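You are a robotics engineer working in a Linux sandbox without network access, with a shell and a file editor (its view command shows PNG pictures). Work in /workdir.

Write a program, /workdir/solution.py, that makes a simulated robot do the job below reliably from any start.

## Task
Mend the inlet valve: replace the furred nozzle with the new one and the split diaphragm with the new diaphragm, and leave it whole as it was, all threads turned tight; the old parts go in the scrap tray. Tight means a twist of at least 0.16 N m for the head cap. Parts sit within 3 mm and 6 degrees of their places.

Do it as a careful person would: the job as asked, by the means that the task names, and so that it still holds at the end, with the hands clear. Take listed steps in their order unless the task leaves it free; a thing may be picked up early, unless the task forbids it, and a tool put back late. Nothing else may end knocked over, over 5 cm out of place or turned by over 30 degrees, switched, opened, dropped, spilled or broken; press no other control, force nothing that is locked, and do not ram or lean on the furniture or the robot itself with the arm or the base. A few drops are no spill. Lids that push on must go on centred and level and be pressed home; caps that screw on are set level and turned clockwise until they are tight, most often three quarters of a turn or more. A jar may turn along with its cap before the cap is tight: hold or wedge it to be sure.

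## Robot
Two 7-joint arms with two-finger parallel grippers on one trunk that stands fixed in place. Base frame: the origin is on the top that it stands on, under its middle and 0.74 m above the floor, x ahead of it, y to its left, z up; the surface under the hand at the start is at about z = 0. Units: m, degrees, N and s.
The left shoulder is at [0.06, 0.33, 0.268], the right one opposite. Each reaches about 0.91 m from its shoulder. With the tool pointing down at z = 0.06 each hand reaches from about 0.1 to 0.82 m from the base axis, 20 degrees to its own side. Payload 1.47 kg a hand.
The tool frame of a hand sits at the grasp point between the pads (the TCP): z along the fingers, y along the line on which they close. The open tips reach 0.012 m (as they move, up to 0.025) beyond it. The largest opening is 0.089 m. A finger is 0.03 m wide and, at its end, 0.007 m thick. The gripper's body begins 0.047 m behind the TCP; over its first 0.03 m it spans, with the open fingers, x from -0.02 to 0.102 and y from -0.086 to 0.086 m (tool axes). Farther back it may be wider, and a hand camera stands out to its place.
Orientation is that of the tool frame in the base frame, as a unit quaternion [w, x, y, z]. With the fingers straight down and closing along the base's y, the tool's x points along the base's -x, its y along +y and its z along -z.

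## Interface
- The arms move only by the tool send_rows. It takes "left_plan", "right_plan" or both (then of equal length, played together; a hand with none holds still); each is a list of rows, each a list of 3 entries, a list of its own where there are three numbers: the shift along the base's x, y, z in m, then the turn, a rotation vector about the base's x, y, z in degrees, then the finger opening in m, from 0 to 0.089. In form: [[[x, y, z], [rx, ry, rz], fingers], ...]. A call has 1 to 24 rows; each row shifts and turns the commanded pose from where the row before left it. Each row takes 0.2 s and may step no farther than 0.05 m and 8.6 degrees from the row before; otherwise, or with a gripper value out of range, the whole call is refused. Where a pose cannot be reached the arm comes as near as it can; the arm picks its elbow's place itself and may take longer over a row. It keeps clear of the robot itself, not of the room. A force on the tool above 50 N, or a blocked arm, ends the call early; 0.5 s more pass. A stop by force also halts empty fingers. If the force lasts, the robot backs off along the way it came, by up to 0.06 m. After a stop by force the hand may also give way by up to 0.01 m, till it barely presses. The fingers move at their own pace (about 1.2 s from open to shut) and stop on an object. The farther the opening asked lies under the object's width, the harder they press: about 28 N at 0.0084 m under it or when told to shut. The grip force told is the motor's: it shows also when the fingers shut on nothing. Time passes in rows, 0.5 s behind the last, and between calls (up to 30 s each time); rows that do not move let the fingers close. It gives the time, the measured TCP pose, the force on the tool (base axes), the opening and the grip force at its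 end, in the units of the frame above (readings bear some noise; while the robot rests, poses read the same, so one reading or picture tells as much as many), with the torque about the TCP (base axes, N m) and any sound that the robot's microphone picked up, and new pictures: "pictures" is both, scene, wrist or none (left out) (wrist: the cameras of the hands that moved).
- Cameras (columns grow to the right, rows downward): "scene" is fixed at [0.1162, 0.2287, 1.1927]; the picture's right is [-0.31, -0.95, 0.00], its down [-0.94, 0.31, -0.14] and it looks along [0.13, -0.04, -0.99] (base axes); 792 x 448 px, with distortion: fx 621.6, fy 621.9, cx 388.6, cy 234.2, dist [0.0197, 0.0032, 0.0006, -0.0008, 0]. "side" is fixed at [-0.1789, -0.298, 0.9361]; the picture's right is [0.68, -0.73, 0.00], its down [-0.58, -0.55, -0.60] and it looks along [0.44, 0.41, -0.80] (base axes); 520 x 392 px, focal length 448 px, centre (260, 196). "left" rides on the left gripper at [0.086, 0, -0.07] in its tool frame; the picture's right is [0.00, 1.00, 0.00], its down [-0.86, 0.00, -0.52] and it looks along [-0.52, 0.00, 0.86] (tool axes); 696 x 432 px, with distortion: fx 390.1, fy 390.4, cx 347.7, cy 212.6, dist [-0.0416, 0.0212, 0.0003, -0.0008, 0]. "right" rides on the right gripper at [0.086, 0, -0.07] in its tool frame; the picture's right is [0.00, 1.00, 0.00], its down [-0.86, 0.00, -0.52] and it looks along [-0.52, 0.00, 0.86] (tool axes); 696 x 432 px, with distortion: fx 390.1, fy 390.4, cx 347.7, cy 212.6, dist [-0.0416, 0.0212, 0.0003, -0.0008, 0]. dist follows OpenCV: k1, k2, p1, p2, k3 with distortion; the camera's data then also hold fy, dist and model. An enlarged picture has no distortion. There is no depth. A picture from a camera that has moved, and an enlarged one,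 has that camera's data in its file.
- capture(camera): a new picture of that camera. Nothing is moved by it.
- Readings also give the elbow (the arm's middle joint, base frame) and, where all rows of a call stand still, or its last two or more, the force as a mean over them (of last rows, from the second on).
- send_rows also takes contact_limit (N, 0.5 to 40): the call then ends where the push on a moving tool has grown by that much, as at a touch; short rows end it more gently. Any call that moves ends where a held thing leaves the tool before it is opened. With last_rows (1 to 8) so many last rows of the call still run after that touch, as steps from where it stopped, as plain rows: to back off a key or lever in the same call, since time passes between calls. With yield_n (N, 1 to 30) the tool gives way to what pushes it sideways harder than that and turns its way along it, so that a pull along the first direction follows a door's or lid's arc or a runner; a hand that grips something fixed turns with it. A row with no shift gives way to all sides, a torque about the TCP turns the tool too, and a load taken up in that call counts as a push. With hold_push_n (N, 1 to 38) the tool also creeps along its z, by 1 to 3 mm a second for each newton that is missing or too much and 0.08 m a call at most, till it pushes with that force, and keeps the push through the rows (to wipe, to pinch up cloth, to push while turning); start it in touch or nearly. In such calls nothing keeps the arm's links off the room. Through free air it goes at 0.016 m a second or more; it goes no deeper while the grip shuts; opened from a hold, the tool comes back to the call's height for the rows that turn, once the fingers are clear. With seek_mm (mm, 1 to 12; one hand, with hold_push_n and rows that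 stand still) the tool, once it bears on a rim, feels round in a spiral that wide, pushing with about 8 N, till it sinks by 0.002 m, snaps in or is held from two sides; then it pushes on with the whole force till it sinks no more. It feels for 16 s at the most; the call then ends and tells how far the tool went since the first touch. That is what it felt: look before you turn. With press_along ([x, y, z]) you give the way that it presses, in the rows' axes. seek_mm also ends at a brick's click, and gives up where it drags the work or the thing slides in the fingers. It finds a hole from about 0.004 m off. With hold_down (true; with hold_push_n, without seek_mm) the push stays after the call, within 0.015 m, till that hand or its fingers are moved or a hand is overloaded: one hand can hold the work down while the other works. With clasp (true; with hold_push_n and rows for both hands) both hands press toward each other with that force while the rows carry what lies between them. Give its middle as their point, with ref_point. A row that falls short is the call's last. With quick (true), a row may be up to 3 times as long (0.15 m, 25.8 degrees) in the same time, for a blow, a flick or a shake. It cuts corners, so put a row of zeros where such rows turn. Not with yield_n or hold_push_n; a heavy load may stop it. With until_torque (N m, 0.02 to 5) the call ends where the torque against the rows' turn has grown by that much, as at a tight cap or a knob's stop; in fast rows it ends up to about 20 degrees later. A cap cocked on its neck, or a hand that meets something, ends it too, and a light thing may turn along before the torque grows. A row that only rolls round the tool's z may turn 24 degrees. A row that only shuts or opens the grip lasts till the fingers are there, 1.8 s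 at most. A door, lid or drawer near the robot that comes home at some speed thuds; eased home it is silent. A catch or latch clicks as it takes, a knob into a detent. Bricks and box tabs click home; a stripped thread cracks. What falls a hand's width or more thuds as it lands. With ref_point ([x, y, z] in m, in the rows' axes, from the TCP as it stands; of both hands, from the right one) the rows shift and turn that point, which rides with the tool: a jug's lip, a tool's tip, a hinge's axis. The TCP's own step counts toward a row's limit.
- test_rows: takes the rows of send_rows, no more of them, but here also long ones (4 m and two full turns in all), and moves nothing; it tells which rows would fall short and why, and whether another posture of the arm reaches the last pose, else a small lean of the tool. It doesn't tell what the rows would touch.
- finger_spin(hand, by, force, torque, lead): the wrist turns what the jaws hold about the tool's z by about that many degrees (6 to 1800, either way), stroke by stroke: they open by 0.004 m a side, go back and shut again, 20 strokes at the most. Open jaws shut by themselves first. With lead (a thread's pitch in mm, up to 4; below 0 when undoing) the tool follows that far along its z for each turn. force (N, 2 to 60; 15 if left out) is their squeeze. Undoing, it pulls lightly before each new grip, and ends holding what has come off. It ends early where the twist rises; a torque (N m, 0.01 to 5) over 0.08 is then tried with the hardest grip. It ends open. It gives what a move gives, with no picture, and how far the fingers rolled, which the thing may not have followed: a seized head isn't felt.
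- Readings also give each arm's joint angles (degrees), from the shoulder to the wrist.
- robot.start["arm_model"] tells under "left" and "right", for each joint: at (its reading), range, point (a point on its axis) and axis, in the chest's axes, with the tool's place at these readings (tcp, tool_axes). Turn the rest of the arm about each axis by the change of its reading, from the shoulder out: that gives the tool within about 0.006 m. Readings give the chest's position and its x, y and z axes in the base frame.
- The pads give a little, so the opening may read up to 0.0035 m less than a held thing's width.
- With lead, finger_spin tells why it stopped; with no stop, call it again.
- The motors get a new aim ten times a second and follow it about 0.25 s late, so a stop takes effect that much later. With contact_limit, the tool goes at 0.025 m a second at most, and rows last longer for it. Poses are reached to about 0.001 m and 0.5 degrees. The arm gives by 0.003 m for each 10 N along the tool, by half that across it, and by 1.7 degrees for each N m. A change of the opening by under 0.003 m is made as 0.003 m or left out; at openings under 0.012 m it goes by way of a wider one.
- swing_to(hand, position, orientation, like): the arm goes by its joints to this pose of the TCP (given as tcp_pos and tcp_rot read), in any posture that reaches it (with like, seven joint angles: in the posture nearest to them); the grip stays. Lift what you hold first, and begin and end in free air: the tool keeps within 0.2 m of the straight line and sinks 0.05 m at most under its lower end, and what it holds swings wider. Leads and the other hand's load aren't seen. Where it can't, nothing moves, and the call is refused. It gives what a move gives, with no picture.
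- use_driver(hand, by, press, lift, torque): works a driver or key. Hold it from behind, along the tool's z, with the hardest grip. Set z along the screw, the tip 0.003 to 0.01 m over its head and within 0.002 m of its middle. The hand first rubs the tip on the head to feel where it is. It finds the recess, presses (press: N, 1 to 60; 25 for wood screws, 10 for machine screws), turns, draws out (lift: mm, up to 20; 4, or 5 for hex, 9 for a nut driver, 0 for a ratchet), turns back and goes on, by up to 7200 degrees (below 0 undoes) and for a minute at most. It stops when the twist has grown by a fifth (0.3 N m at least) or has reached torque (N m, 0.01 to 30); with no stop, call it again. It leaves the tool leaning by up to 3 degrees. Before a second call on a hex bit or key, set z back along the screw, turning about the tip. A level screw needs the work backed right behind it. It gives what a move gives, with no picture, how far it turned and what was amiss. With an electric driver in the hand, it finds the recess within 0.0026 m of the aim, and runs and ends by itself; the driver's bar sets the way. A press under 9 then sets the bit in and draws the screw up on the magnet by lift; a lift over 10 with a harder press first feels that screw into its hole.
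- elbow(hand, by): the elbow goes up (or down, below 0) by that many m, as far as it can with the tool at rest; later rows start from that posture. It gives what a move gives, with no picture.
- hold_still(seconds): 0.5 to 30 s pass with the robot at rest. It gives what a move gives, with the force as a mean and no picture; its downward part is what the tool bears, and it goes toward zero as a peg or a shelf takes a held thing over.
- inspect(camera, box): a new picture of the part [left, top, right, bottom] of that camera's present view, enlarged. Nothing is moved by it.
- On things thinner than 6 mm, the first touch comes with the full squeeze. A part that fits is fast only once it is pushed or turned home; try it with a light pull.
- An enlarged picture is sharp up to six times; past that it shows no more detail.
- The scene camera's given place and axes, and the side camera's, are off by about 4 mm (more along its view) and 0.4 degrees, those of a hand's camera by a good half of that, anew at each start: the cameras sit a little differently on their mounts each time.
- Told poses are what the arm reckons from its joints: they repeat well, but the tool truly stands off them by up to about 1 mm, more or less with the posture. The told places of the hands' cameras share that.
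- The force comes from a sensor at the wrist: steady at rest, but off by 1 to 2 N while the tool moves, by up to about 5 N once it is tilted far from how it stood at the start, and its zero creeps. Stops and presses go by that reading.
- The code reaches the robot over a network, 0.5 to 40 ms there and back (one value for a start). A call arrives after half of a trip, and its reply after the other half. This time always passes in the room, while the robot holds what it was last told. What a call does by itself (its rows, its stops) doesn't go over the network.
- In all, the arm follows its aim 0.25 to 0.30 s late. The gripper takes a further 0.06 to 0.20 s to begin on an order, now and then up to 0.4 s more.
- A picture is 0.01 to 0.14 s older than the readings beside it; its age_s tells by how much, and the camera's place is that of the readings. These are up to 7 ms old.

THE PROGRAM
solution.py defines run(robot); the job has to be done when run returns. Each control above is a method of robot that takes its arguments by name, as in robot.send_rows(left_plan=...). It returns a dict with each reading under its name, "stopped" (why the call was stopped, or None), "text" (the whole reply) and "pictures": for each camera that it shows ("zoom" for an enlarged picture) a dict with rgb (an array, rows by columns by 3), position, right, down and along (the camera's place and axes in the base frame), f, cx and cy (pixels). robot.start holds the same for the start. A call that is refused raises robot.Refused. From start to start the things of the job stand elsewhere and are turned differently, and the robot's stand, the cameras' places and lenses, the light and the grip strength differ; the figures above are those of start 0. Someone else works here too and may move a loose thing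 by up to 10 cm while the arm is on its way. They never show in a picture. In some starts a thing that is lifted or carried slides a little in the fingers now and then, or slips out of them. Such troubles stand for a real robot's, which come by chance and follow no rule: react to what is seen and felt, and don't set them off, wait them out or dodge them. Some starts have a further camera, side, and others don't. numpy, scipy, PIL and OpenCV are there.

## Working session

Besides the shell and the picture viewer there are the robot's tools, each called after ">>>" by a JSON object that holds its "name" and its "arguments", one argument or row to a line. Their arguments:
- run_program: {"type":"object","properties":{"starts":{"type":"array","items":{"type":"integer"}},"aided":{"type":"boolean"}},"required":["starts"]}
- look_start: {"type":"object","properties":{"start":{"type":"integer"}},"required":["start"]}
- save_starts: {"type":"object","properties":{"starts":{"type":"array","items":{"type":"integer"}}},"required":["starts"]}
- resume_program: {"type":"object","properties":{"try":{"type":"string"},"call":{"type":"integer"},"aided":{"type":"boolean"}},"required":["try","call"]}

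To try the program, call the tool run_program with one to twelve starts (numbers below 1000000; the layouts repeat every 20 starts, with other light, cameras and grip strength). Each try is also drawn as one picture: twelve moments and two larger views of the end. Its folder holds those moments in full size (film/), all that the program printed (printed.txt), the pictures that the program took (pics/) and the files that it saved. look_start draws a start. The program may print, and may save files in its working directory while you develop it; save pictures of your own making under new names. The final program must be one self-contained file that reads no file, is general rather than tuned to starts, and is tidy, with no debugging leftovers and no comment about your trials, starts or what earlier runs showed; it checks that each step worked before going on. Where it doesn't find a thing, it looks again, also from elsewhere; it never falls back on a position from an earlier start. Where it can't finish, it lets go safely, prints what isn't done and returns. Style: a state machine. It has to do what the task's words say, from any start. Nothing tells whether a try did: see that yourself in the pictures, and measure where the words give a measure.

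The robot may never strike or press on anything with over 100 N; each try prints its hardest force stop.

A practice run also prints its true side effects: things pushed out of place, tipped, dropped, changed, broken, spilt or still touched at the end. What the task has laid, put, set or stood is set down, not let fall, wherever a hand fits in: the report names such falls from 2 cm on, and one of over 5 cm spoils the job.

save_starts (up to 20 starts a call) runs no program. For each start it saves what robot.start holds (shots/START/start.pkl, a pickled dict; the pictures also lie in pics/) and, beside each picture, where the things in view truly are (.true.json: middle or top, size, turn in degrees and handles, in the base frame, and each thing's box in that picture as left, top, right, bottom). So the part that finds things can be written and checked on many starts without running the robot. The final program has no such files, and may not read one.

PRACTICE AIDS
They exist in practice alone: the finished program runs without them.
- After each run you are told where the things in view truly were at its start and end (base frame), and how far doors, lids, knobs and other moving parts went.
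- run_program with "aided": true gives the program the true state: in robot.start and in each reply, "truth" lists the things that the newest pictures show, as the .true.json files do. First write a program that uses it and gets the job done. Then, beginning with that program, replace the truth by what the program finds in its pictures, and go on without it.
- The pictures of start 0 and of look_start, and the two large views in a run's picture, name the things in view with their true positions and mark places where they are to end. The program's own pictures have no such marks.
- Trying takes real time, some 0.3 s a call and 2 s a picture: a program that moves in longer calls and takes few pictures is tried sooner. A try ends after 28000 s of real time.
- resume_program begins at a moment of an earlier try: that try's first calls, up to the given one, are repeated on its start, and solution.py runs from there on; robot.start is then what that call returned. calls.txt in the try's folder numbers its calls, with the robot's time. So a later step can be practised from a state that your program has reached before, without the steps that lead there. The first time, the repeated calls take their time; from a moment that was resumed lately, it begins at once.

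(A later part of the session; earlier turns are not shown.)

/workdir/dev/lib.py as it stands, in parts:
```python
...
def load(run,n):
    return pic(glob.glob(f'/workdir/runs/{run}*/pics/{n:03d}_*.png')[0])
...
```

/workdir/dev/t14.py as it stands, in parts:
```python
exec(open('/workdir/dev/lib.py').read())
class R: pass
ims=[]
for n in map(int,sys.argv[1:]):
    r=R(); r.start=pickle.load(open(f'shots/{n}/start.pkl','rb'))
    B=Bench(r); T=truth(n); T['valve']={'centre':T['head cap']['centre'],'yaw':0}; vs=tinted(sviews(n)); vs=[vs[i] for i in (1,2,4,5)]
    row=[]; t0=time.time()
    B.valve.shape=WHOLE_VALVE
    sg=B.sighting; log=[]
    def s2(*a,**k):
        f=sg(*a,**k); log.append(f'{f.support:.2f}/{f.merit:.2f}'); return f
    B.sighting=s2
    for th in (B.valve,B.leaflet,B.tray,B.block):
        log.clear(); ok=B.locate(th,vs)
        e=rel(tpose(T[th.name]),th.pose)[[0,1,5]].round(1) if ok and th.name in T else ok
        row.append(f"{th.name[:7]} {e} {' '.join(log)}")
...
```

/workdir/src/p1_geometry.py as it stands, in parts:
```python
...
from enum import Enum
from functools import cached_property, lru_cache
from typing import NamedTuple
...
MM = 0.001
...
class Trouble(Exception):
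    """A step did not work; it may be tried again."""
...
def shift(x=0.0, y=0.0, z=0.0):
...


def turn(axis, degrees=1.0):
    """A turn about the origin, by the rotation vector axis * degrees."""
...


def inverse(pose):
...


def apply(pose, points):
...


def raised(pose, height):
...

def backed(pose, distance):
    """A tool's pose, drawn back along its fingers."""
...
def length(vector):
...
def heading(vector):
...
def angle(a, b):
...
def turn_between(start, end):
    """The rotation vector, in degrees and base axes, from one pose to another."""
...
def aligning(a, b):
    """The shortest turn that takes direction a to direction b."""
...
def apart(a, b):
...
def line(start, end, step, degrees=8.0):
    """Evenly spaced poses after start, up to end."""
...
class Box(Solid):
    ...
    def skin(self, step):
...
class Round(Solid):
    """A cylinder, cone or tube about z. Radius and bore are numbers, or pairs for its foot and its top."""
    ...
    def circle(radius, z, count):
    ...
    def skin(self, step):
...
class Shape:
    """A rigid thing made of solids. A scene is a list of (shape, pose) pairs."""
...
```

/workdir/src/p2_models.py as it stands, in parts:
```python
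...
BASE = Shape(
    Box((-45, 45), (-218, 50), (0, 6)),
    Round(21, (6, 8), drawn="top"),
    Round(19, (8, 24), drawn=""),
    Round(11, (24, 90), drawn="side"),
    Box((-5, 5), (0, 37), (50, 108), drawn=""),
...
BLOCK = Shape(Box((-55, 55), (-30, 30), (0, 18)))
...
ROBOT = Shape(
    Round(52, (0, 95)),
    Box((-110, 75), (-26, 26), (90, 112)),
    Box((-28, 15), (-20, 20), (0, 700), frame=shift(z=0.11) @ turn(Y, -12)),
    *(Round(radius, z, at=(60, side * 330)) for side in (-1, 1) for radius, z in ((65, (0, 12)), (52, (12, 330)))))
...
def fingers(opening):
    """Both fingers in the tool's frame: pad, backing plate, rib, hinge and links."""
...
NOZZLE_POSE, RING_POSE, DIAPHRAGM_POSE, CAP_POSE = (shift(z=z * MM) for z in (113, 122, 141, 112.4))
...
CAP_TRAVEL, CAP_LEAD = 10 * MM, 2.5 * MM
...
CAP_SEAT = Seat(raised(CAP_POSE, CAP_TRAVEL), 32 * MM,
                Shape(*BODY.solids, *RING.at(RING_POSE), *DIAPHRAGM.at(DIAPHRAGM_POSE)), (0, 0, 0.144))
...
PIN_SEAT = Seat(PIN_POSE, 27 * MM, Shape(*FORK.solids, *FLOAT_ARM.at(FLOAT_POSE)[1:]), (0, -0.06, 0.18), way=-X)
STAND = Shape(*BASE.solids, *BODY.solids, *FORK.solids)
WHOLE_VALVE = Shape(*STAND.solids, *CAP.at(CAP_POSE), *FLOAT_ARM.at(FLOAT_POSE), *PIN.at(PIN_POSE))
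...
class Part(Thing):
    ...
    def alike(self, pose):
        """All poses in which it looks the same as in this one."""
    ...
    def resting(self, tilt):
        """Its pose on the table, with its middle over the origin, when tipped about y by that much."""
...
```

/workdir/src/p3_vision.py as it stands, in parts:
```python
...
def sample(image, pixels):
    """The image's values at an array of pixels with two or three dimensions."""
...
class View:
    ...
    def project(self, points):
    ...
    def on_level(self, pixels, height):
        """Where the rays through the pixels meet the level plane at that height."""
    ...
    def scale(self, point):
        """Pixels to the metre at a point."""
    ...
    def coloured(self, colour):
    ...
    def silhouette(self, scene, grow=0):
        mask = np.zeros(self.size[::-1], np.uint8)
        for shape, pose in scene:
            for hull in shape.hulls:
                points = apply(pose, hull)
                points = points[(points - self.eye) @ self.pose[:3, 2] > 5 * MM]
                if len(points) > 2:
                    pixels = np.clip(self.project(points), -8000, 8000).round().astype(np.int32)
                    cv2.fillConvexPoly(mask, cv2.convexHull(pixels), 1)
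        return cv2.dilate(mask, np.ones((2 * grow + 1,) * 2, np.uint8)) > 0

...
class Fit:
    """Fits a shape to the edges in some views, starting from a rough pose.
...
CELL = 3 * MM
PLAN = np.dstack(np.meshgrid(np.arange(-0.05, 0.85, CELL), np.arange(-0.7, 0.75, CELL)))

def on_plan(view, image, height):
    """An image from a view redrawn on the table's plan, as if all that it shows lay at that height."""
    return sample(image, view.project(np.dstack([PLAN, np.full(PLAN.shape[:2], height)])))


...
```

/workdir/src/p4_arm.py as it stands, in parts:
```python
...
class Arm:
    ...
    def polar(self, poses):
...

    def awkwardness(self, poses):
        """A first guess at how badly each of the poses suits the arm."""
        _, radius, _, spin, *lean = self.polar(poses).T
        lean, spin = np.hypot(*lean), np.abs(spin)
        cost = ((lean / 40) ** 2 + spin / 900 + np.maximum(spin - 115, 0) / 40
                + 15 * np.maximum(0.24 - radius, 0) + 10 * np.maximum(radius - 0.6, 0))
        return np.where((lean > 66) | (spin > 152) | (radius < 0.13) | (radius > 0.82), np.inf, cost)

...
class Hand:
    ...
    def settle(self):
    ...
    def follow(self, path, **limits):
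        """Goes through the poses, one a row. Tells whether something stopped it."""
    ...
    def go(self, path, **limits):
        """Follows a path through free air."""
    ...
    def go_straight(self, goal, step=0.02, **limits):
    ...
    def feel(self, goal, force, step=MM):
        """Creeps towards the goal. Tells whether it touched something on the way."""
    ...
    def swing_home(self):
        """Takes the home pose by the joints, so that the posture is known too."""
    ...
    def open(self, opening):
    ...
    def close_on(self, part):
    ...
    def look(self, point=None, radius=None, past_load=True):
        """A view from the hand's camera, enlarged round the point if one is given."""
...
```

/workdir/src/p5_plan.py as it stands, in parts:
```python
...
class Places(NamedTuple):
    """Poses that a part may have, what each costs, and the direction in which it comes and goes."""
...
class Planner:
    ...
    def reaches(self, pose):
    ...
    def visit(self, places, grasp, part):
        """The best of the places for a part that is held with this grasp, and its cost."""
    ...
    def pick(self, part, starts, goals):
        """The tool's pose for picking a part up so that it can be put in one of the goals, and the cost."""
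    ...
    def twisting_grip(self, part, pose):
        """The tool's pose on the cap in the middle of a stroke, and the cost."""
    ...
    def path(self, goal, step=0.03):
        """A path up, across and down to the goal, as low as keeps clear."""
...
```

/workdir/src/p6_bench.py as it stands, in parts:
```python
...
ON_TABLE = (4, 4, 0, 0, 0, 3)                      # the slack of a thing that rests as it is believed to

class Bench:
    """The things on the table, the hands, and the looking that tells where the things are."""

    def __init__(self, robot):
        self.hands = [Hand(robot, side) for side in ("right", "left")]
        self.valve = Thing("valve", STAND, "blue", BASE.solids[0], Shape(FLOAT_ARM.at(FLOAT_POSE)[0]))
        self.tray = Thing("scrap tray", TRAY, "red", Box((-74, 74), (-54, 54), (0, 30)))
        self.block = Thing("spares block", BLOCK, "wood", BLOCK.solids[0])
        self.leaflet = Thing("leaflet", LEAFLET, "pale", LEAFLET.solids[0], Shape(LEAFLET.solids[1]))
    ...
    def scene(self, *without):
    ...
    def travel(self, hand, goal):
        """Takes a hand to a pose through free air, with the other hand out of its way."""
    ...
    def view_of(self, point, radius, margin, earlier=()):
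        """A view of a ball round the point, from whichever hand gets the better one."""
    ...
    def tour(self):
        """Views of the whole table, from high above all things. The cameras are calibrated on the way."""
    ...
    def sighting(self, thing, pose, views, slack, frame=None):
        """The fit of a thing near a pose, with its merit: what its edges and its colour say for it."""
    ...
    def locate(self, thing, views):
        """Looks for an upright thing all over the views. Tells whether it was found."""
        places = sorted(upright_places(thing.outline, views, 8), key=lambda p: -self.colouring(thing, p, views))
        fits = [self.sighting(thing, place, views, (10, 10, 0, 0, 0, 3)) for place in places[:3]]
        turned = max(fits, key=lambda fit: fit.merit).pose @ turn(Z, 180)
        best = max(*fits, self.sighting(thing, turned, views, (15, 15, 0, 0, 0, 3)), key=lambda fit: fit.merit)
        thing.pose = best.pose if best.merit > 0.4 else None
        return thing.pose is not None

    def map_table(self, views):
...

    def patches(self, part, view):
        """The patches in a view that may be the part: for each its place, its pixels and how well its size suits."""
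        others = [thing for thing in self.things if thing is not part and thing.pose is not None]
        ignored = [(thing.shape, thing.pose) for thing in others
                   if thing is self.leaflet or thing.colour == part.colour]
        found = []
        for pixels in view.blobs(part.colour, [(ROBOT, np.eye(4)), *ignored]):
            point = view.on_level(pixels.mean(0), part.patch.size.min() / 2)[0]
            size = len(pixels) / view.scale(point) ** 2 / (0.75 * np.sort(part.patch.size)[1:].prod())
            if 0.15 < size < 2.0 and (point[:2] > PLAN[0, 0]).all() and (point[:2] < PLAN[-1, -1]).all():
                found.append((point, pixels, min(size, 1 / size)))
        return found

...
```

View /tmp/a.png

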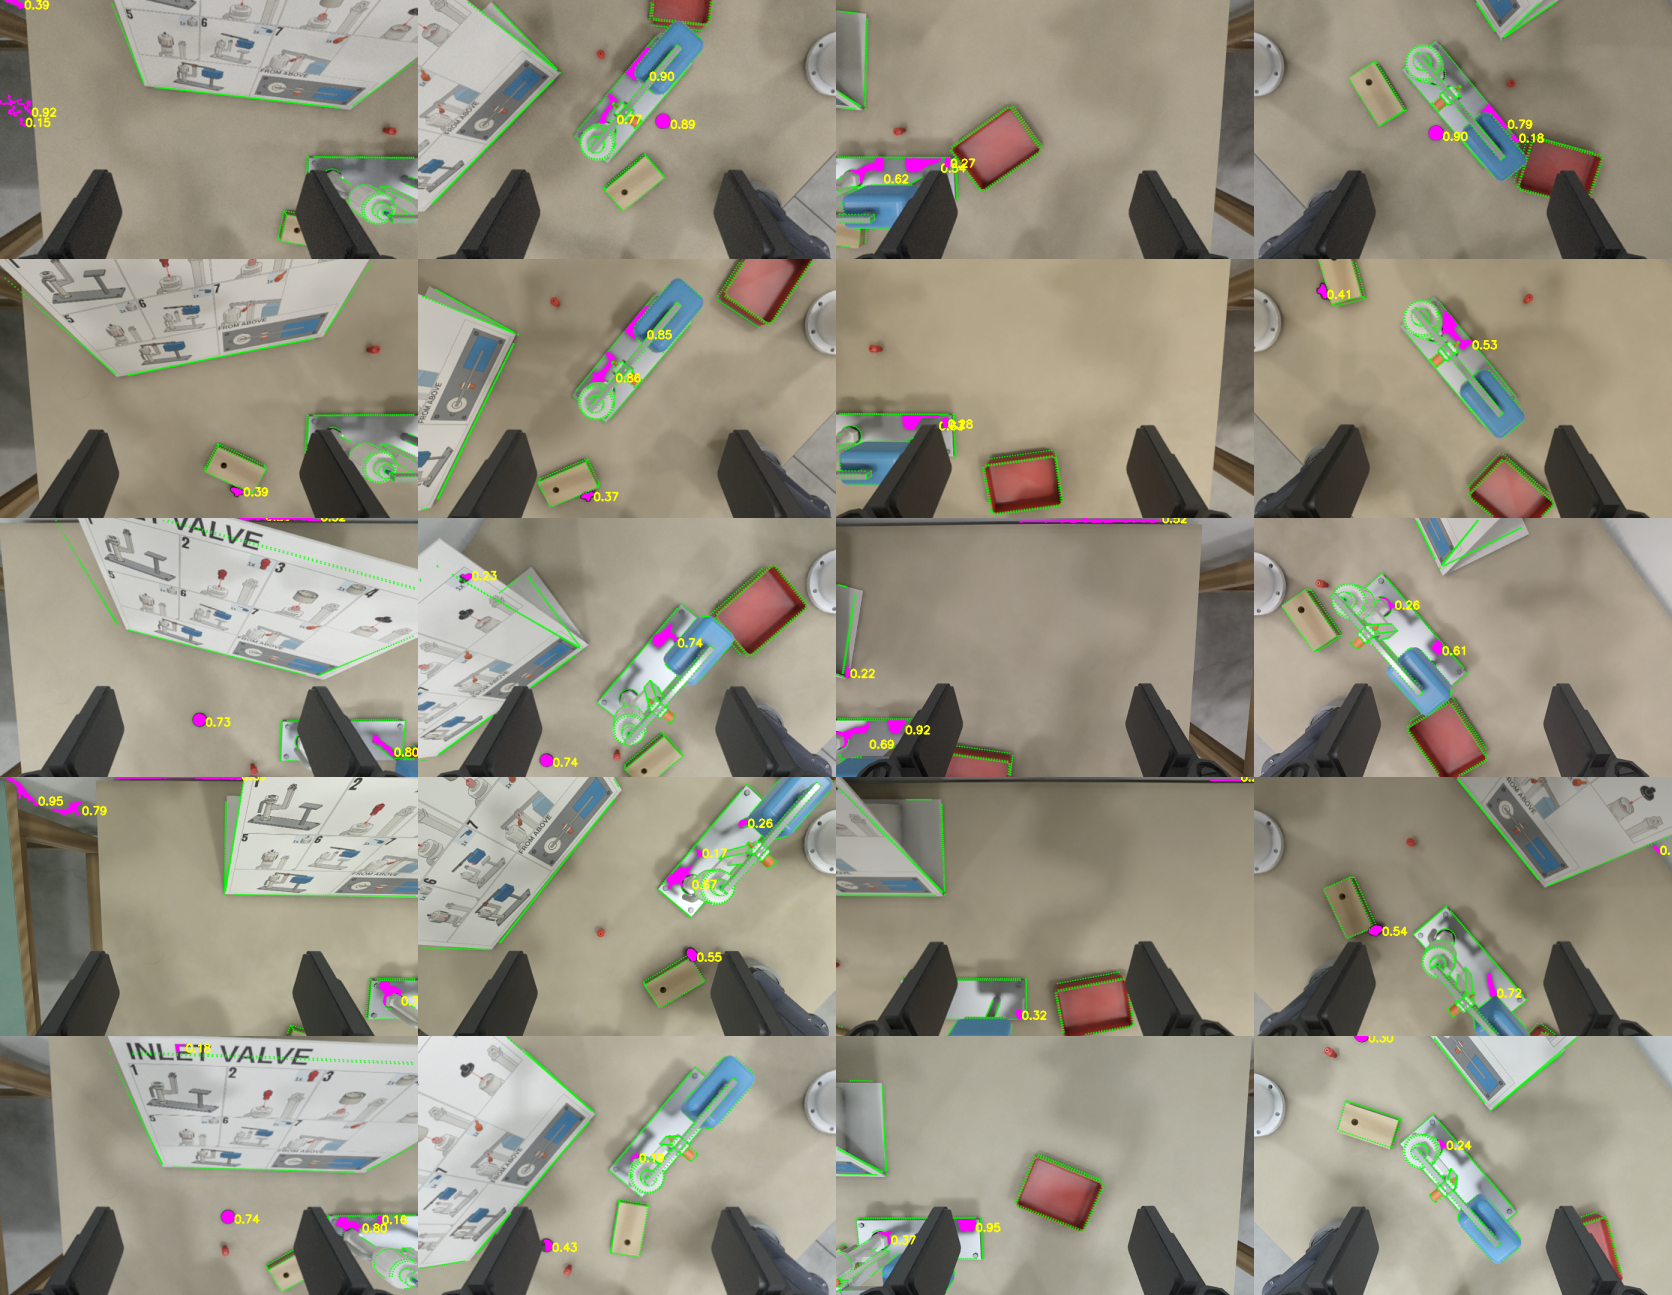

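```bash
cd /workdir; python3 - <<'E'
p='/workdir/src/p6_bench.py'; s=open(p).read()
s=s.replace('''        turned = max(fits, key=lambda fit: fit.merit).pose @ turn(Z, 180)
        best = max(*fits, self.sighting(thing, turned, views, (15, 15, 0, 0, 0, 3)), key=lambda fit: fit.merit)
''','''        rough = max(fits, key=lambda fit: fit.merit).pose
        fits += [self.sighting(thing, rough @ turn(Z, flip), views, (20, 20, 0, 0, 0, 3)) for flip in (0, 180)]
        best = max(fits, key=lambda fit: fit.merit)
''')
i=s.index('    def patches(')
s=s[:i]+'''    def spots(self, part, tilts):
        """Places for a part on bare table, well away from all other things and near the valve."""
        free = self.bare.astype(np.uint8)
        for shape, pose in self.scene(part):
            for hull in shape.hulls:
                cv2.fillConvexPoly(free, cv2.convexHull(cells(apply(pose, hull))), 0)
        room = cv2.distanceTransform(free, cv2.DIST_L2, 5) * CELL
        grid = PLAN[::7, ::7][room[::7, ::7] > 0.03]
        turned = np.array([turn(Z, yaw) @ part.resting(tilt) for tilt in tilts for yaw in range(0, 360, 15)])
        outline = part.shape.skin(length(part.shape.size) / 6)
        clear = np.array([sample(room, cells(apply(pose, outline)[None, :, :2] + grid[:, None])).min(1)
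                          for pose in turned]).T
        reach = np.array([hand.arm.awkwardness(np.array([shift(*point) @ turn(X, 180) for point in grid]), False)
                          for hand in self.hands]).min(0)
        costs = (np.maximum(0.085 - clear, 0) / 0.025 + np.where(clear < 0.02, np.inf, 0)
                 + (reach + 2 * np.linalg.norm(grid - self.valve.pose[:2, 3], axis=1))[:, None])
        poses, prices = [], []
        while len(poses) < 8 * len(turned) and np.isfinite(costs).any():
            k = np.argmin(costs.min(1))
            poses += [shift(*grid[k]) @ pose for pose in turned]
            prices += list(costs[k])
            costs[np.linalg.norm(grid - grid[k], axis=1) < 0.07] = np.inf
        if not poses:
            raise Trouble(f"there is no room on the table for the {part.name}")
        return Places(np.array(poses), np.array(prices))

    def patches(self, part, view):
        """The patches in a view that may be the part: for each its place, its pixels and how likely it is."""
        ignored = [(thing.shape, thing.pose) for thing in self.things if thing is not part and thing.pose is not None
                   and (thing is self.leaflet or thing.colour == part.colour)]
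        ground = (view.coloured("table") | view.coloured("wood")).astype(np.float32)
        found = []
        for pixels in view.blobs(part.colour, [(ROBOT, np.eye(4)), *ignored]):
            centre = pixels.mean(0)
            point = view.on_level(centre, part.patch.size.min() / 2)[0]
            size = len(pixels) / view.scale(point) ** 2 / (0.75 * np.sort(part.patch.size)[1:].prod())
            if 0.15 < size < 2.0 and (point[:2] > PLAN[0, 0]).all() and (point[:2] < PLAN[-1, -1]).all():
                around = centre + Round.circle(0.75 * part.patch.size.max() * view.scale(point), 0, 24)[:, :2]
                found.append((point, pixels, min(size, 1 / size) * (0.1 + sample(ground, around).mean())))
        return found

    def candidates(self, part, views):
        """Points where the part may lie, the likeliest first."""
        found = [(point, odds) for view in views for point, _, odds in self.patches(part, view)]
        points = []
        while found:
            point, _ = max(found, key=lambda a: a[1] + sum(b[1] for b in found if length(a[0] - b[0]) < 0.03))
            found = [other for other in found if length(other[0] - point) > 0.04]
            points.append(point)
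        return points

    def examine(self, part, point):
        """Measures a part that seems to lie about the point, from two sides. Tells whether it is there."""
        radius, views, blobs = length(part.shape.size) / 2, [], []
        for margin in (0.035, 0.02):
            views.append(self.view_of(point, radius, margin, [view.eye for view in views]))
            patches = self.patches(part, views[-1])
            if not patches:
                return False
            point, pixels, _ = max(patches, key=lambda patch: patch[2] / (0.03 + length(patch[0] - point)))
            blobs.append(pixels)
        slack = (3, 3, 3, 10, 10, 0 if part.is_round else 10)
        fits = [self.sighting(part, pose, views, slack, pose) for pose in attitudes(part, point, views, blobs)[:4]]
        best = max(fits, key=lambda fit: fit.merit)
        if best.merit < 0.35:
            return False
        part.pose, part.measured = best.pose, True
        rest = part.settled(best.pose)
        if rest is not None:
            fit = self.sighting(part, rest, views, ON_TABLE)
            part.pose = fit.pose if fit.merit > 0.8 * best.merit else best.pose
        return True

    def find(self, part, views=None):
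        """Looks for a part in the given views, or round where it last was, and then all over the table."""
        last, part.pose, part.fitted = part.pose, None, False
        if views is None and last is not None:
            point = apply(last, part.shape.middle) * (1, 1, 0)
            views = [self.view_of(point, 0.12, 1.0)]
        for fresh in (False, True):
            for point in self.candidates(part, self.tour() if fresh else views or [])[:3]:
                if self.examine(part, point):
                    return
        raise Trouble(f"the {part.name} is nowhere to be seen")
'''
s=s.replace('''class Bench:''','''def attitudes(part, point, views, blobs):
    """Poses near the point in which a part's patch would show as these blobs, the best match first."""
    tilts = range(0, 181, 15) if part.is_round else (0,)
    turns = [turn(Z, yaw) @ turn(Y, tilt) for tilt in tilts for yaw in range(0, 360, 15)
             if yaw == 0 or 0 < tilt < 180 or not part.is_round]
    slope = np.vstack([(view.project(point + np.eye(3) * MM) - view.project(point)).T / MM for view in views])
    centres = np.concatenate([blob.mean(0) for blob in blobs])
    matches = []
    for pose in (shift(*point) @ turned @ shift(*-part.patch.middle) for turned in turns):
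        for _ in range(3):
            masks = [view.silhouette([(part.patch, pose)]) for view in views]
            moments = [cv2.moments(mask.astype(np.uint8)) for mask in masks]
            shown = np.array([m[key] / max(m["m00"], 1) for m in moments for key in ("m10", "m01")])
            pose = shift(*np.linalg.lstsq(slope, centres - shown, rcond=None)[0]) @ pose
        shared = [mask[blob[:, 1], blob[:, 0]].sum() for mask, blob in zip(masks, blobs)]
        overlap = sum(both / (m["m00"] + len(blob) - both) for both, m, blob in zip(shared, moments, blobs))
        matches.append((overlap, pose))
    return [pose for _, pose in sorted(matches, key=lambda match: -match[0])]


class Bench:''')
open(p,'w').write(s)

p='/workdir/src/p3_vision.py'; s=open(p).read()
s=s.replace('''def on_plan(''','''def cells(points):
    """The column and row on the plan of each point."""
    return ((points[..., :2] - PLAN[0, 0]) / CELL).round().astype(np.int32)


def on_plan(''')
s=s.replace('''        return cv2.dilate(mask, np.ones((2 * grow + 1,) * 2, np.uint8)) > 0''','''        return (cv2.dilate(mask, np.ones((2 * grow + 1,) * 2, np.uint8)) if grow else mask) > 0''')
open(p,'w').write(s)

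p='/workdir/src/p4_arm.py'; s=open(p).read()
s=s.replace('''    def awkwardness(self, poses):
        """A first guess at how badly each of the poses suits the arm."""
        _, radius, _, spin, *lean = self.polar(poses).T
        lean, spin = np.hypot(*lean), np.abs(spin)
''','''    def awkwardness(self, poses, spun=True):
        """A first guess at how badly each of the poses suits the arm, with or without regard to their spin."""
        _, radius, _, spin, *lean = self.polar(poses).T
        lean, spin = np.hypot(*lean), np.abs(spin) * spun
''')
open(p,'w').write(s)

p='/workdir/src/p2_models.py'; s=open(p).read()
s=s.rstrip('\n')+'''

    def settled(self, pose):
        """The pose made exact where the part seems to rest in its usual way on a known level, or None."""
        axis = pose[:3, 2]
        if abs(angle(axis, Z) - self.lies) > 7:
            return None
        middle = apply(pose, self.shape.middle)
        rest = shift(*middle[:2]) @ turn(Z, heading(axis if self.lies else pose[:3, 0])) @ self.resting(self.lies)
        height = middle[2] - apply(rest, self.shape.middle)[2]
        level = min(LEVELS, key=lambda level: abs(level - height))
        return raised(rest, level) if abs(level - height) < 3 * MM else None
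'''
s=s.replace('''STAND = Shape(''','''LEVELS = (0.0, BASE.hulls[0][:, 2].max(), BLOCK.high[2])
STAND = Shape(''')
open(p,'w').write(s)
E
cat > src/p7_job.py <<'E'


# ------------------------------------------------------------------------------------------- handling

TIGHT, ENOUGH = 0.27, 0.2    # N m: the twist that the cap is given, and the least that counts


class Fitter:
    """Takes parts, carries them, sets them down or into the valve, and turns the cap."""

    def __init__(self, bench):
        self.bench = bench

    def seat_places(self, part):
        valve = self.bench.valve.pose
        return Places(part.alike(valve @ part.seat.pose), 0.0, valve[:3, :3] @ part.seat.way)

    def tray_places(self, part):
        bench = self.bench
        tilts = {0, round(angle(part.pose[:3, 2], Z) / 15) * 15}
        offsets = [(x * MM, y * MM) for x in (-36, 0, 36) for y in (-12, 0, 12)]
        points = [apply(bench.tray.pose, (*offset, TRAY_FLOOR)) for offset in offsets]
        others = [other.middle for other in bench.parts if other is not part and other.pose is not None]
        poses = [shift(*point) @ turn(Z, yaw) @ part.resting(tilt) for point in points for tilt in tilts
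                 for yaw in range(0, 360, 15) if all(length(point - other) > 0.04 for other in others)]
        return Places(np.array(poses), np.array([0.3 * (abs(apply(inverse(bench.tray.pose), pose[:3, 3])[0]) < 0.02)
                                                 for pose in poses]))

    def choose(self, part, goals):
        """The hand and the tool's pose that suit best for taking a part to one of the goals, and the cost."""
        starts = Places(part.alike(part.pose), 0.0, self.seat_places(part).way if part.fitted else Z)
        offers = []
        for hand in self.bench.hands:
            tool, cost = self.bench.planner(hand, part).pick(part, starts, goals)
            offers.append((hand, tool, cost + 0.3 * (apart(hand.aim, hand.home) < 0.01)))
        return min(offers, key=lambda offer: offer[2])

    def sight_seat(self, hand, part):
        """Looks at a part's seat and corrects where the valve is. Gives the shift that this makes."""
        bench, seat = self.bench, part.seat
        valve = bench.valve.pose
        shape = Shape(*seat.host.solids, *(part.shape.at(inverse(valve) @ part.pose) if part.fitted else ()))
        view = hand.look(apply(valve, seat.mouth), 0.04)
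        fit = Fit(shape, valve, [view], (3, 3, 0, 0, 0, 0), bench.scene(part))
        if fit.support < 0.25:
            raise Trouble(f"the seat of the {part.name} does not show")
        correction = fit.pose @ inverse(valve)
        for thing in (bench.valve, *(other for other in bench.parts if other.fitted)):
            thing.pose = correction @ thing.pose
        return correction

    def sight_part(self, hand, part):
        """Looks at a loose part and corrects where it is. Gives the shift that this makes."""
        view = hand.look(part.middle, length(part.shape.size) / 2 + 8 * MM)
        fit = self.bench.sighting(part, part.pose, [view], ON_TABLE)
        if fit.merit < 0.3:
            part.measured = False
            raise Trouble(f"the {part.name} is not where it was")
        correction, part.pose = fit.pose @ inverse(part.pose), fit.pose
        return correction

    def sight_load(self, hand):
        """Looks how the part sits between the fingers."""
        part, pose = hand.load, hand.pose @ hand.hold
        view = hand.look(apply(pose, part.shape.middle), length(part.shape.size) / 2 + 8 * MM, past_load=False)
        fit = Fit(part.shape, hand.pose @ hand.hold, [view], (4, 0.3, 4, 0, 10, 0), (), hand.pose)
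        if fit.support < 0.25:
            raise Trouble(f"the {part.name} does not show between the fingers")
        hand.hold = inverse(hand.pose) @ fit.pose

    def reach_round(self, hand, part, tool):
        """Brings the open fingers round a part, after a last look at it."""
        hand.opening = part.opening
        self.bench.travel(hand, backed(tool, HOVER))
        tool = (self.sight_seat if part.fitted else self.sight_part)(hand, part) @ tool
        hand.go_straight(backed(tool, HOVER - 12 * MM))
        if hand.follow(line(hand.aim, tool, 4 * MM), contact_limit=5):
            part.measured = part.fitted
            raise Trouble(f"the fingers met something on their way round the {part.name}")

    def take(self, hand, part, tool):
        """Picks a part up, out of its seat if it is in it."""
        way, depth = (self.seat_places(part).way, part.seat.depth) if part.fitted else (Z, 0.0)
        self.reach_round(hand, part, tool)
        part.measured = part.fitted
        hand.close_on(part)
        hand.load, hand.hold = part, inverse(hand.aim) @ part.pose
        if hand.follow(line(hand.aim, shift(*way * (depth + 10 * MM)) @ hand.aim, 4 * MM), contact_limit=15):
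            hand.open(part.opening)
            raise Trouble(f"the {part.name} does not come free")
        part.fitted = False

    def hover(self, hand, places):
        """Brings the held part over the best of the places. Gives that place."""
        place, _ = self.bench.planner(hand).visit(places, inverse(hand.hold), hand.load)
        if place is None:
            raise Trouble(f"the {hand.load.name} cannot be put in its place as it is held")
        return place

    def let_go(self, hand):
        """Opens the fingers and draws them back."""
        part = hand.load
        part.pose = hand.pose @ hand.hold
        hand.open(part.opening)
        hand.go_straight(backed(hand.aim, HOVER), 0.01)

    def set_down(self, hand, places):
        """Sets the held part down gently on one of the places."""
        part, place = hand.load, self.hover(hand, places)
        self.bench.travel(hand, raised(place @ inverse(hand.hold), 0.035))
        self.sight_load(hand)
        tool = place @ inverse(hand.hold)
        if hand.follow(line(hand.aim, raised(tool, 6 * MM), 4 * MM), contact_limit=3):
            self.bench.shun(place)
            raise Trouble(f"something is in the way of the {part.name}")
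        hand.feel(raised(tool, -4 * MM), 2.0)
        self.let_go(hand)
        part.pose, part.measured = place, True
        self.sight_part(hand, part)

    def insert(self, hand):
        """Puts the held part into its seat, feeling round for it where it does not go in."""
        bench, part, seat = self.bench, hand.load, hand.load.seat
        places = self.seat_places(part)
        place, way = self.hover(hand, places), places.way
        peek = backed(shift(*way * (seat.depth + 10 * MM)) @ place @ inverse(hand.hold), 0.03)
        aside = peek @ shift(*(apply(inverse(peek) @ bench.valve.pose, seat.mouth)[:2] - seat.sight))
        planner = bench.planner(hand)
        bench.travel(hand, aside if planner.room(aside, planner.points()) > 6 * MM and planner.reaches(aside) else peek)
        place = self.sight_seat(hand, part) @ place
        self.sight_load(hand)
        tool = place @ inverse(hand.hold)
        hand.go(planner.path(shift(*way * (seat.depth + 6 * MM)) @ tool, 0.012))
        across = aligning(Z, way)[:3, :2]
        for offset in SEARCH:
            aim = shift(*across @ offset) @ tool
            hand.go_straight(shift(*way * (seat.depth + 3 * MM)) @ aim, 4 * MM)
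            hand.feel(shift(*way * -3 * MM) @ aim, 4.0)
            short = (hand.pose[:3, 3] - tool[:3, 3]) @ way
            if short < 2 * MM:
                break
            hand.go_straight(shift(*way * (seat.depth + 3 * MM - short)) @ hand.aim, 4 * MM)
        else:
            raise Trouble(f"the {part.name} does not go into its seat")
        self.let_go(hand)
        part.pose, part.fitted, part.measured = place, True, True
        self.check_seated(hand, part)

    def check_seated(self, hand, part):
        self.sight_seat(hand, part)
        view = hand.look(part.middle, length(part.shape.size) / 2 + 8 * MM)
        fit = self.bench.sighting(part, part.pose, [view], (4, 4, 0, 0, 0, 2))
        if fit.merit < 0.25 or apart(fit.pose, part.pose) > 2.5 * MM:
            part.fitted = part.measured = False
            raise Trouble(f"the {part.name} does not sit right")

    def carrier(self, part, places):
        """The hand that holds the part so that it can go to the places, by way of the table if need be."""
        bench = self.bench
        for hand in bench.hands:
            if hand.load is part:
                return hand
        for _ in range(3):
            if not part.measured:
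                bench.find(part)
            hand, tool, cost = self.choose(part, places(part))
            if tool is not None:
                self.take(hand, part, tool)
                return hand
            for tilts in ((part.lies,), (90, -90)):
                spots = bench.spots(part, tilts)
                hand, tool, cost = self.choose(part, spots)
                if tool is not None:
                    self.take(hand, part, tool)
                    self.set_down(hand, spots)
                    break
            else:
                break
        raise Trouble(f"no grip suits the {part.name} as it lies")

    def table_places(self, part):
        return self.bench.spots(part, {part.lies, -part.lies})

    def put_aside(self, part):
        self.set_down(self.carrier(part, self.table_places), self.table_places(part))

    def scrap(self, part):
        self.set_down(self.carrier(part, self.tray_places), self.tray_places(part))

    def fit(self, part):
        self.insert(self.carrier(part, self.seat_places))

    def reach_cap(self):
        """Brings a hand round the cap in the valve. Gives it and the tool's pose in the cap's frame."""
        cap = self.bench.cap
        offers = [(*self.bench.planner(hand, cap).twisting_grip(cap, cap.pose), hand) for hand in self.bench.hands]
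        tool, _, hand = min(offers, key=lambda offer: offer[1] + 0.3 * (apart(offer[2].aim, offer[2].home) < 0.01))
        if tool is None:
            raise Trouble("no hand can turn the cap")
        self.reach_round(hand, cap, tool)
        return hand, inverse(cap.pose) @ hand.aim

    def twist(self, hand, grasp, start, end, step, **limits):
        """Turns the gripped cap from one angle to another, following its thread. Tells whether that was stopped."""
        cap, before = self.bench.cap, hand.pose
        goal = raised(cap.pose, (end - start) / 360 * CAP_LEAD) @ turn(Z, end) @ grasp
        stopped = hand.follow(line(hand.aim, goal, 0.01, step), **limits)
        top = self.bench.valve.pose @ CAP_SEAT.pose
        cap.pose = raised(cap.pose, min(turn_between(before, hand.pose)[2] / 360 * CAP_LEAD, top[2, 3] - cap.pose[2, 3]))
        return stopped

    def regrip(self, hand, grasp, at):
        cap = self.bench.cap
        hand.open(cap.opening)
        hand.go(line(hand.aim, cap.pose @ turn(Z, at) @ grasp, 0.01, 22))
        hand.close_on(cap)

    def unscrew(self):
        """Turns the cap until a light pull lifts it, and leaves it there."""
        cap = self.bench.cap
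        hand, grasp = self.reach_cap()
        top = self.bench.valve.pose @ CAP_SEAT.pose
        for _ in range(28):
            self.regrip(hand, grasp, -STROKE)
            if self.twist(hand, grasp, -STROKE, STROKE, 15, until_torque=1.2):
                raise Trouble("the cap does not turn")
            if cap.pose[2, 3] > top[2, 3] - 0.1 * MM:
                hand.settle()
                rest, force = hand.aim, hand.force[2]
                hand.follow([raised(rest, k * MM) for k in (1, 2, 3)])
                hand.settle()
                free = hand.force[2] > force - 2.5
                hand.follow([rest])
                if free:
                    hand.open(cap.opening)
                    hand.go_straight(backed(hand.aim, HOVER))
                    return
        raise Trouble("the cap does not come off its thread")

    def tighten(self):
        """Runs the cap down its thread, and then creeps up to the twist that it needs."""
        cap = self.bench.cap
        hand, grasp = self.reach_cap()
        for _ in range(28):
            self.regrip(hand, grasp, STROKE)
            hand.settle()
            zero, at, twist = hand.torque[2], STROKE, 0.0
            bottom = self.bench.valve.pose @ CAP_POSE
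            step = 10 if cap.pose[2, 3] > bottom[2, 3] + 1.5 * MM else 4
            if not self.twist(hand, grasp, STROKE, -STROKE, step, until_torque=0.08):
                hand.settle()
                if hand.torque[2] - zero < 0.05:
                    continue
            at = turn_between(cap.pose @ grasp, hand.aim)[2]
            while at > -STROKE - 10:
                hand.settle()
                twist = hand.torque[2] - zero
                if twist > TIGHT:
                    hand.open(cap.opening)
                    hand.go_straight(backed(hand.aim, HOVER))
                    return
                self.twist(hand, grasp, at, at - 3, 3)
                at -= 3
        raise Trouble("the cap does not get tight")


# -------------------------------------------------------------------------------------- state machine

class State(Enum):
    SURVEY = "find the valve, the tray and the spares"
    PULL_PIN = "pull the pivot pin"
    LIFT_FLOAT = "lift the float arm off"
    UNSCREW_CAP = "unscrew the head cap"
    LIFT_CAP = "lift the head cap off"
    SCRAP_DIAPHRAGM = "put the split diaphragm in the tray"
    LIFT_RING = "lift the seat ring off"
    SCRAP_NOZZLE = "put the furred nozzle in the tray"
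    FIT_NOZZLE = "fit the new nozzle"
    FIT_RING = "fit the seat ring"
    FIT_DIAPHRAGM = "fit the new diaphragm"
    FIT_CAP = "set the head cap on"
    TIGHTEN_CAP = "tighten the head cap"
    FIT_FLOAT = "fit the float arm"
    FIT_PIN = "push the pivot pin in"
    CHECK = "check the whole and take the hands away"
    DONE = "nothing"


class Job:
    """The state machine. A state's action gives the next state, or None for the one that follows it."""

    TRIES = 6

    def __init__(self, robot):
        self.robot = robot
        self.bench = bench = Bench(robot)
        self.fitter = fitter = Fitter(bench)
        self.actions = {
            State.SURVEY: self.survey,
            State.PULL_PIN: partial(fitter.put_aside, bench.pin),
            State.LIFT_FLOAT: partial(fitter.put_aside, bench.float),
            State.UNSCREW_CAP: fitter.unscrew,
            State.LIFT_CAP: partial(fitter.put_aside, bench.cap),
            State.SCRAP_DIAPHRAGM: partial(fitter.scrap, bench.old_diaphragm),
            State.LIFT_RING: partial(fitter.put_aside, bench.ring),
            State.SCRAP_NOZZLE: partial(fitter.scrap, bench.old_nozzle),
            State.FIT_NOZZLE: partial(fitter.fit, bench.new_nozzle),
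            State.FIT_RING: partial(fitter.fit, bench.ring),
            State.FIT_DIAPHRAGM: partial(fitter.fit, bench.new_diaphragm),
            State.FIT_CAP: partial(fitter.fit, bench.cap),
            State.TIGHTEN_CAP: fitter.tighten,
            State.FIT_FLOAT: partial(fitter.fit, bench.float),
            State.FIT_PIN: partial(fitter.fit, bench.pin),
            State.CHECK: self.check}

    def survey(self):
        bench = self.bench
        for hand in bench.hands:
            hand.go_straight(raised(hand.aim, max(0.42 - hand.aim[2, 3], 0)))
        for hand in bench.hands:
            hand.swing_home()
        views = bench.tour()
        bench.valve.shape = WHOLE_VALVE
        for thing in (bench.valve, bench.leaflet, bench.tray, bench.block):
            if not bench.locate(thing, views) and thing in (bench.valve, bench.tray):
                raise Trouble(f"the {thing.name} is nowhere to be seen")
        bench.valve.shape = STAND
        for part in bench.parts[:6]:
            part.pose = bench.valve.pose @ (CAP_POSE if part is bench.cap else part.seat.pose)
            part.fitted = part.measured = True
        bench.map_table(views)
        for part in (bench.new_nozzle, bench.new_diaphragm):
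            bench.find(part, views)

    def check(self):
        self.go_home()

    def go_home(self):
        for hand in self.bench.hands:
            if apart(hand.aim, hand.home) > 0.01:
                hand.go(self.bench.planner(hand).path(hand.home))

    def recover(self):
        """Sets down whatever a hand still holds."""
        for hand in self.bench.hands:
            if hand.load:
                self.fitter.set_down(hand, self.fitter.table_places(hand.load))

    def run(self):
        states, failures, state = list(State), Counter(), State.SURVEY
        while state is not State.DONE:
            try:
                if failures[state]:
                    self.recover()
                state = self.actions[state]() or states[states.index(state) + 1]
            except (Trouble, self.robot.Refused) as trouble:
                failures[state] += 1
                print(f"Could not {state.value}: {trouble}.")
                if failures[state] >= self.TRIES:
                    print("Not done:", "; ".join(other.value for other in states[states.index(state):-1]))
                    return
        print("The valve is mended.")


def run(robot):
    Job(robot).run()
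E
python3 - <<'E'
p='/workdir/src/p1_geometry.py'; s=open(p).read()
s=s.replace("from functools import cached_property, lru_cache","from functools import cached_property, lru_cache, partial")
open(p,'w').write(s)
p='/workdir/src/p2_models.py'; s=open(p).read()
s=s.replace("LEVELS = (0.0, BASE","TRAY_FLOOR = 4 * MM\nLEVELS = (0.0, BASE")
open(p,'w').write(s)
p='/workdir/src/p7_job.py'; s=open(p).read()
s=s.replace("\n\n\nclass Fitter:","""
SEARCH = [np.zeros(2), *Round.circle(1.5 * MM, 0, 4)[:, :2], *Round.circle(2.8 * MM, 0, 8)[:, :2]]


class Fitter:""")
open(p,'w').write(s)
p='/workdir/src/p6_bench.py'; s=open(p).read()
s=s.replace('''    def spots(self''','''    def shun(self, place):
        """Notes that the table is not bare at a place."""
        self.bare &= np.linalg.norm(PLAN - place[:2, 3], axis=2) > 0.04

    def spots(self''')
open(p,'w').write(s)
E
cat > dev/tail.py <<'E'


# ======== development logging (not part of the final program)
import time as _time, traceback as _tb, functools as _ft, pickle as _pk
_log = open('log.txt', 'w', buffering=1)
_print = print
np.set_printoptions(precision=1, suppress=True, linewidth=200)
_S = dict(t=0.0, truth={}, depth=0, job=None, t0=_time.process_time(), n=0, tt={})
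def L(*a): _print(f"{_S['t']:6.1f} c{_S['n']:<4d}{_time.process_time()-_S['t0']:4.0f}s", '  ' * _S['depth'], *a, file=_log)
def print(*a): L('PRINT', *a); _print(f"[{_S['t']:.0f}]", *a)
class _Spy:
    def __init__(s, r): s._r = r; s.start = r.start; s.Refused = r.Refused; s._see(r.start)
    def _see(s, rep):
        _S['t'] = rep.get('time_s', _S['t'])
        t = rep.get('truth')
        if t:
            for x in (t['things'] if isinstance(t, dict) else t):
                if 'centre' in x: _S['truth'][x['name']] = x; _S['tt'][x['name']] = _S['n']
        if rep.get('stopped') and 'as much as' not in rep['stopped']: L('STOP', rep['stopped'])
        snd = [k for k in rep if 'sound' in k or 'heard' in k]
        for k in snd: L('SOUND', k, rep[k])
    def __getattr__(s, name):
        f = getattr(s._r, name)
        def g(**k):
            _S['n'] += 1
            rep = f(**k); s._see(rep); return rep
        return g
def _err(part, pose):
    t = _S['truth'].get(part.name)
    if t is None or pose is None: return 'no truth'
    m = apply(pose, part.shape.middle)
    stale = '' if _S['n'] - _S['tt'][part.name] < 1 else f" (old {_S['n'] - _S['tt'][part.name]})"
    return f"err {(m - t['centre']) * 1000} tilt {angle(pose[:3, 2], Z):.0f}/{t.get('tilt')} yaw {heading(pose[:3, 0]):.1f}|{heading(pose[:3, 2]):.0f}/{t['yaw']}{stale}"
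def _wrap(cls, name, post=None, pre=None):
    f = getattr(cls, name)
    @_ft.wraps(f)
    def g(*a, **k):
        if pre: pre(*a, **k)
        _S['depth'] += 1
        try: r = f(*a, **k)
        finally: _S['depth'] -= 1
        if post: post(r, *a, **k)
        return r
    setattr(cls, name, g)
_fits = []
def _pfit(r, s, shape, pose, views, slack, *a, **k):
    _S['fit'] = s
    _fits.append(dict(n=_S['n'], t=_S['t'], shape=[[(type(x).__name__, x.__dict__) for x in shape.solids]], start=pose, pose=s.pose, slack=slack, axes=s.axes, support=s.support,
        views=[(v.pose, v.focal, v.centre, v.dist, v.tint, getattr(v, 't', None)) for v in views]))
_wrap(Fit, '__init__', _pfit)
def _F(): f = _S['fit']; return f"sup {f.support:.2f} share {f.share:.2f} merit {getattr(f, 'merit', -1):.2f} moved {f.offset * f.slack}"
def _plook(v, h, *a, **k): v.t = _S['t']
_wrap(Hand, 'look', _plook)
def _pol(h, pose): return f"{h.side} p={pose[:3, 3] * 1000} az,spin,lean={h.arm.polar(pose)[[0, 3, 4, 5]].round()}"
def _verr():
    b = _S['job'].bench; t = _S.get('V')
    return f"valve err {(b.valve.pose[:2, 3] - t) * 1000} yaw {heading(b.valve.pose[:3, 0]):.2f}" if t is not None else ''
def _ploc(r, b, th, views):
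    if th is b.valve and 'head cap' in _S['truth']: _S['V'] = np.round(np.array(_S['truth']['head cap']['centre'][:2]) / 0.005) * 0.005
    L('locate', th.name, r, None if th.pose is None else th.pose[:2, 3] * 1000, _verr() if th is b.valve and r else '')
_wrap(Bench, 'locate', _ploc)
_wrap(Hand, 'calibrate', lambda r, h, v: L('calibrate', h.side, _F(), h.tint * 100))
_wrap(Bench, 'examine', lambda r, b, p, pt: L('examined', p.name, r, _F(), _err(p, p.pose)), lambda b, p, pt: L('examine', p.name, pt * 1000))
_wrap(Bench, 'find', None, lambda b, p, *a: L('find', p.name))
_wrap(Fitter, 'choose', lambda r, f, p, g: L('choose', p.name, f'cost {r[2]:.2f}', '' if r[1] is None else _pol(r[0], r[1]) + f" hold {apply(inverse(r[1]), p.middle) * 1000} pitch {angle(r[1][:3, 2], -p.pose[:3, 2]):.0f}"))
_wrap(Fitter, 'sight_seat', lambda r, f, h, p: L('sight_seat', p.name, _F(), _verr()))
_wrap(Fitter, 'sight_part', lambda r, f, h, p: L('sight_part', p.name, _F(), _err(p, p.pose)))
_wrap(Fitter, 'sight_load', lambda r, f, h: L('sight_load', h.load.name, _F(), _err(h.load, h.pose @ h.hold), '| before', _err(h.load, h.pose @ _S['hold'])), lambda f, h: _S.__setitem__('hold', h.hold))
_wrap(Fitter, 'check_seated', lambda r, f, h, p: L('seated', p.name, _F(), _err(p, p.pose)))
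_wrap(Hand, 'close_on', lambda r, h, p: p.name == 'head cap' and _S.get('quiet') or L('closed', p.name, f'w={h.width * 1000:.1f} F={h.force}'))
_wrap(Hand, 'feel', lambda r, h, g, *a: L('feel', r, 'left', (h.pose[:3, 3] - g[:3, 3]) * 1000, 'F', h.force, _pol(h, h.pose)))
def _ptw(r, f, h, g, a, b, *x, **k): _S['quiet'] = True; (r or abs(a - b) < 10 or 'V' in _S and False) and L('twist', round(a), round(b), r, f'T={h.torque[2]:.3f} F={h.force} z={f.bench.cap.pose[2, 3] * 1000:.1f}')
_wrap(Fitter, 'twist', _ptw)
def run(robot):
    job = _S['job'] = Job(_Spy(robot))
    for st, act in list(job.actions.items()):
        def g(st=st, act=act):
            L('==', st.name); _S['quiet'] = False
            try: return act()
            except Trouble:
                if 'fit' in _S: L('last fit', _F())
                raise
        job.actions[st] = g
    try: job.run()
    except Exception: L(_tb.format_exc()); _print(_tb.format_exc()[-600:])
    _pk.dump(_fits, open('fits.pkl', 'wb'))
E
cat > dev/mk.sh <<'E'
#!/bin/bash
cd /workdir; cat src/p[1-9]*.py > solution.py; [ "$1" = final ] || cat dev/tail.py >> solution.py; python3 -c "import ast;ast.parse(open('solution.py').read())"
E
chmod +x dev/mk.sh; dev/mk.sh; (python3 dev/t14.py 3 5 7 13 > /tmp/o1 2>&1 &  python3 dev/t14.py 11 14 18 19 > /tmp/o2 2>&1; wait); cat /tmp/o1 /tmp/o2
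```

```text
3 20s valve [ 0.8  1.3 -0.1] 0.80/0.80 0.48/0.48 0.80/0.80 0.80/0.80 0.33/0.00 | leaflet [0.3 2.  0.1] 0.70/0.70 0.81/0.81 0.61/0.61 0.81/0.81 0.97/0.97 | scrap t [  0.9   1.9 179.8] 0.66/0.66 0.66/0.66 0.86/0.86 0.86/0.86 0.86/0.86 | spares  True 0.82/0.82 0.82/0.82 0.62/0.15 0.82/0.82 0.82/0.82 | new nozzle [8] | new diaphragm [2, 126, 116, 158, 844, 777]
5 17s valve [-0.4  0.7  0.1] 0.81/0.81 0.81/0.81 0.82/0.82 0.81/0.81 0.36/0.00 | leaflet [ 0.1  0.5 -0.1] 0.98/0.98 0.98/0.98 0.67/0.67 0.98/0.98 0.92/0.00 | scrap t [   1.9    0.3 -179.8] 0.88/0.88 0.88/0.88 0.58/0.58 0.87/0.87 0.87/0.87 | spares  [  -0.4    0.7 -179.6] 0.93/0.93 0.93/0.93 0.67/0.12 0.93/0.93 0.93/0.93 | new nozzle [3] | new diaphragm [0, 132, 251, 925, 238]
7 21s valve [-0.3  1.5  0.1] 0.80/0.80 0.54/0.54 0.46/0.46 0.80/0.80 0.31/0.00 | leaflet True 0.59/0.59 0.93/0.93 0.85/0.85 0.93/0.93 0.57/0.57 | scrap t [  1.    2.2 179.6] 0.70/0.70 0.70/0.70 0.84/0.84 0.84/0.84 0.84/0.84 | spares  True 0.78/0.78 0.78/0.78 0.78/0.78 0.77/0.77 0.77/0.77 | new nozzle [5] | new diaphragm [4, 370, 269, 423]
13 21s valve [-1.3  1.1  0.1] 0.46/0.46 0.81/0.81 0.81/0.81 0.81/0.81 0.27/0.00 | leaflet [-0.9 -0.  -0.3] 0.32/0.32 0.43/0.43 0.54/0.54 0.79/0.79 0.46/0.46 | scrap t [ -0.4   2.1 179.9] 0.66/0.66 0.66/0.66 0.77/0.77 0.87/0.87 0.87/0.87 | spares  True 0.91/0.91 0.91/0.91 0.56/0.56 0.91/0.91 0.91/0.91 | new nozzle [7] | new diaphragm [2, 354, 448, 881, 401, 259, 420]
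11 21s valve [0.3 0.2 0.7] 0.71/0.71 0.46/0.31 0.43/0.29 0.71/0.71 0.39/0.00 | leaflet [-2.1 -1.6 -0.2] 0.41/0.41 0.57/0.57 0.57/0.57 0.57/0.57 0.88/0.88 | scrap t [  2.1  -1.3 178.8] 0.79/0.79 0.78/0.78 0.55/0.55 0.79/0.79 0.79/0.79 | spares  [   1.1   -0.2 -176.5] 0.77/0.77 0.77/0.77 0.48/0.48 0.77/0.77 0.77/0.77 | new nozzle [2] | new diaphragm [5, 140, 163, 152]
14 22s valve [-1.1 -1.9  0.2] 0.77/0.77 0.41/0.25 0.51/0.35 0.76/0.76 0.30/0.00 | leaflet [-0.1 -1.3  0.3] 0.54/0.54 0.87/0.87 0.64/0.64 0.87/0.87 0.65/0.65 | scrap t [   1.6   -1.9 -179.5] 0.85/0.85 0.85/0.85 0.91/0.91 0.91/0.91 0.91/0.91 | spares  True 0.82/0.82 0.82/0.82 0.48/0.48 0.82/0.82 0.82/0.82 | new nozzle [5] | new diaphragm [3, 454, 257, 327, 358]
18 20s valve [-0.1  0.4  0.1] 0.78/0.78 0.78/0.78 0.48/0.48 0.78/0.78 0.37/0.00 | leaflet [ 0.6 -0.5  0.2] 0.61/0.61 0.89/0.89 0.21/0.17 0.95/0.95 0.61/0.61 | scrap t [  1.4   0.3 179.9] 0.85/0.85 0.85/0.85 0.57/0.57 0.85/0.85 0.85/0.85 | spares  [  0.1   0.3 179.5] 0.84/0.84 0.84/0.84 0.66/0.23 0.84/0.84 0.84/0.84 | new nozzle [4] | new diaphragm [6, 320, 189, 1025, 136]
19 19s valve [-1.2  1.8  0.2] 0.84/0.84 0.44/0.44 0.28/0.14 0.84/0.84 0.32/0.00 | leaflet [-0.6  3.3  0.8] 0.52/0.52 0.40/0.40 0.55/0.55 0.55/0.55 0.95/0.95 | scrap t [  1.3   1.6 179.7] 0.89/0.89 0.89/0.89 0.67/0.43 0.88/0.88 0.88/0.88 | spares  True 0.86/0.86 0.86/0.86 0.71/0.02 0.86/0.86 0.86/0.86 | new nozzle [6] | new diaphragm [7, 652, 159, 850, 309, 905, 265, 756, 596, 201]
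```

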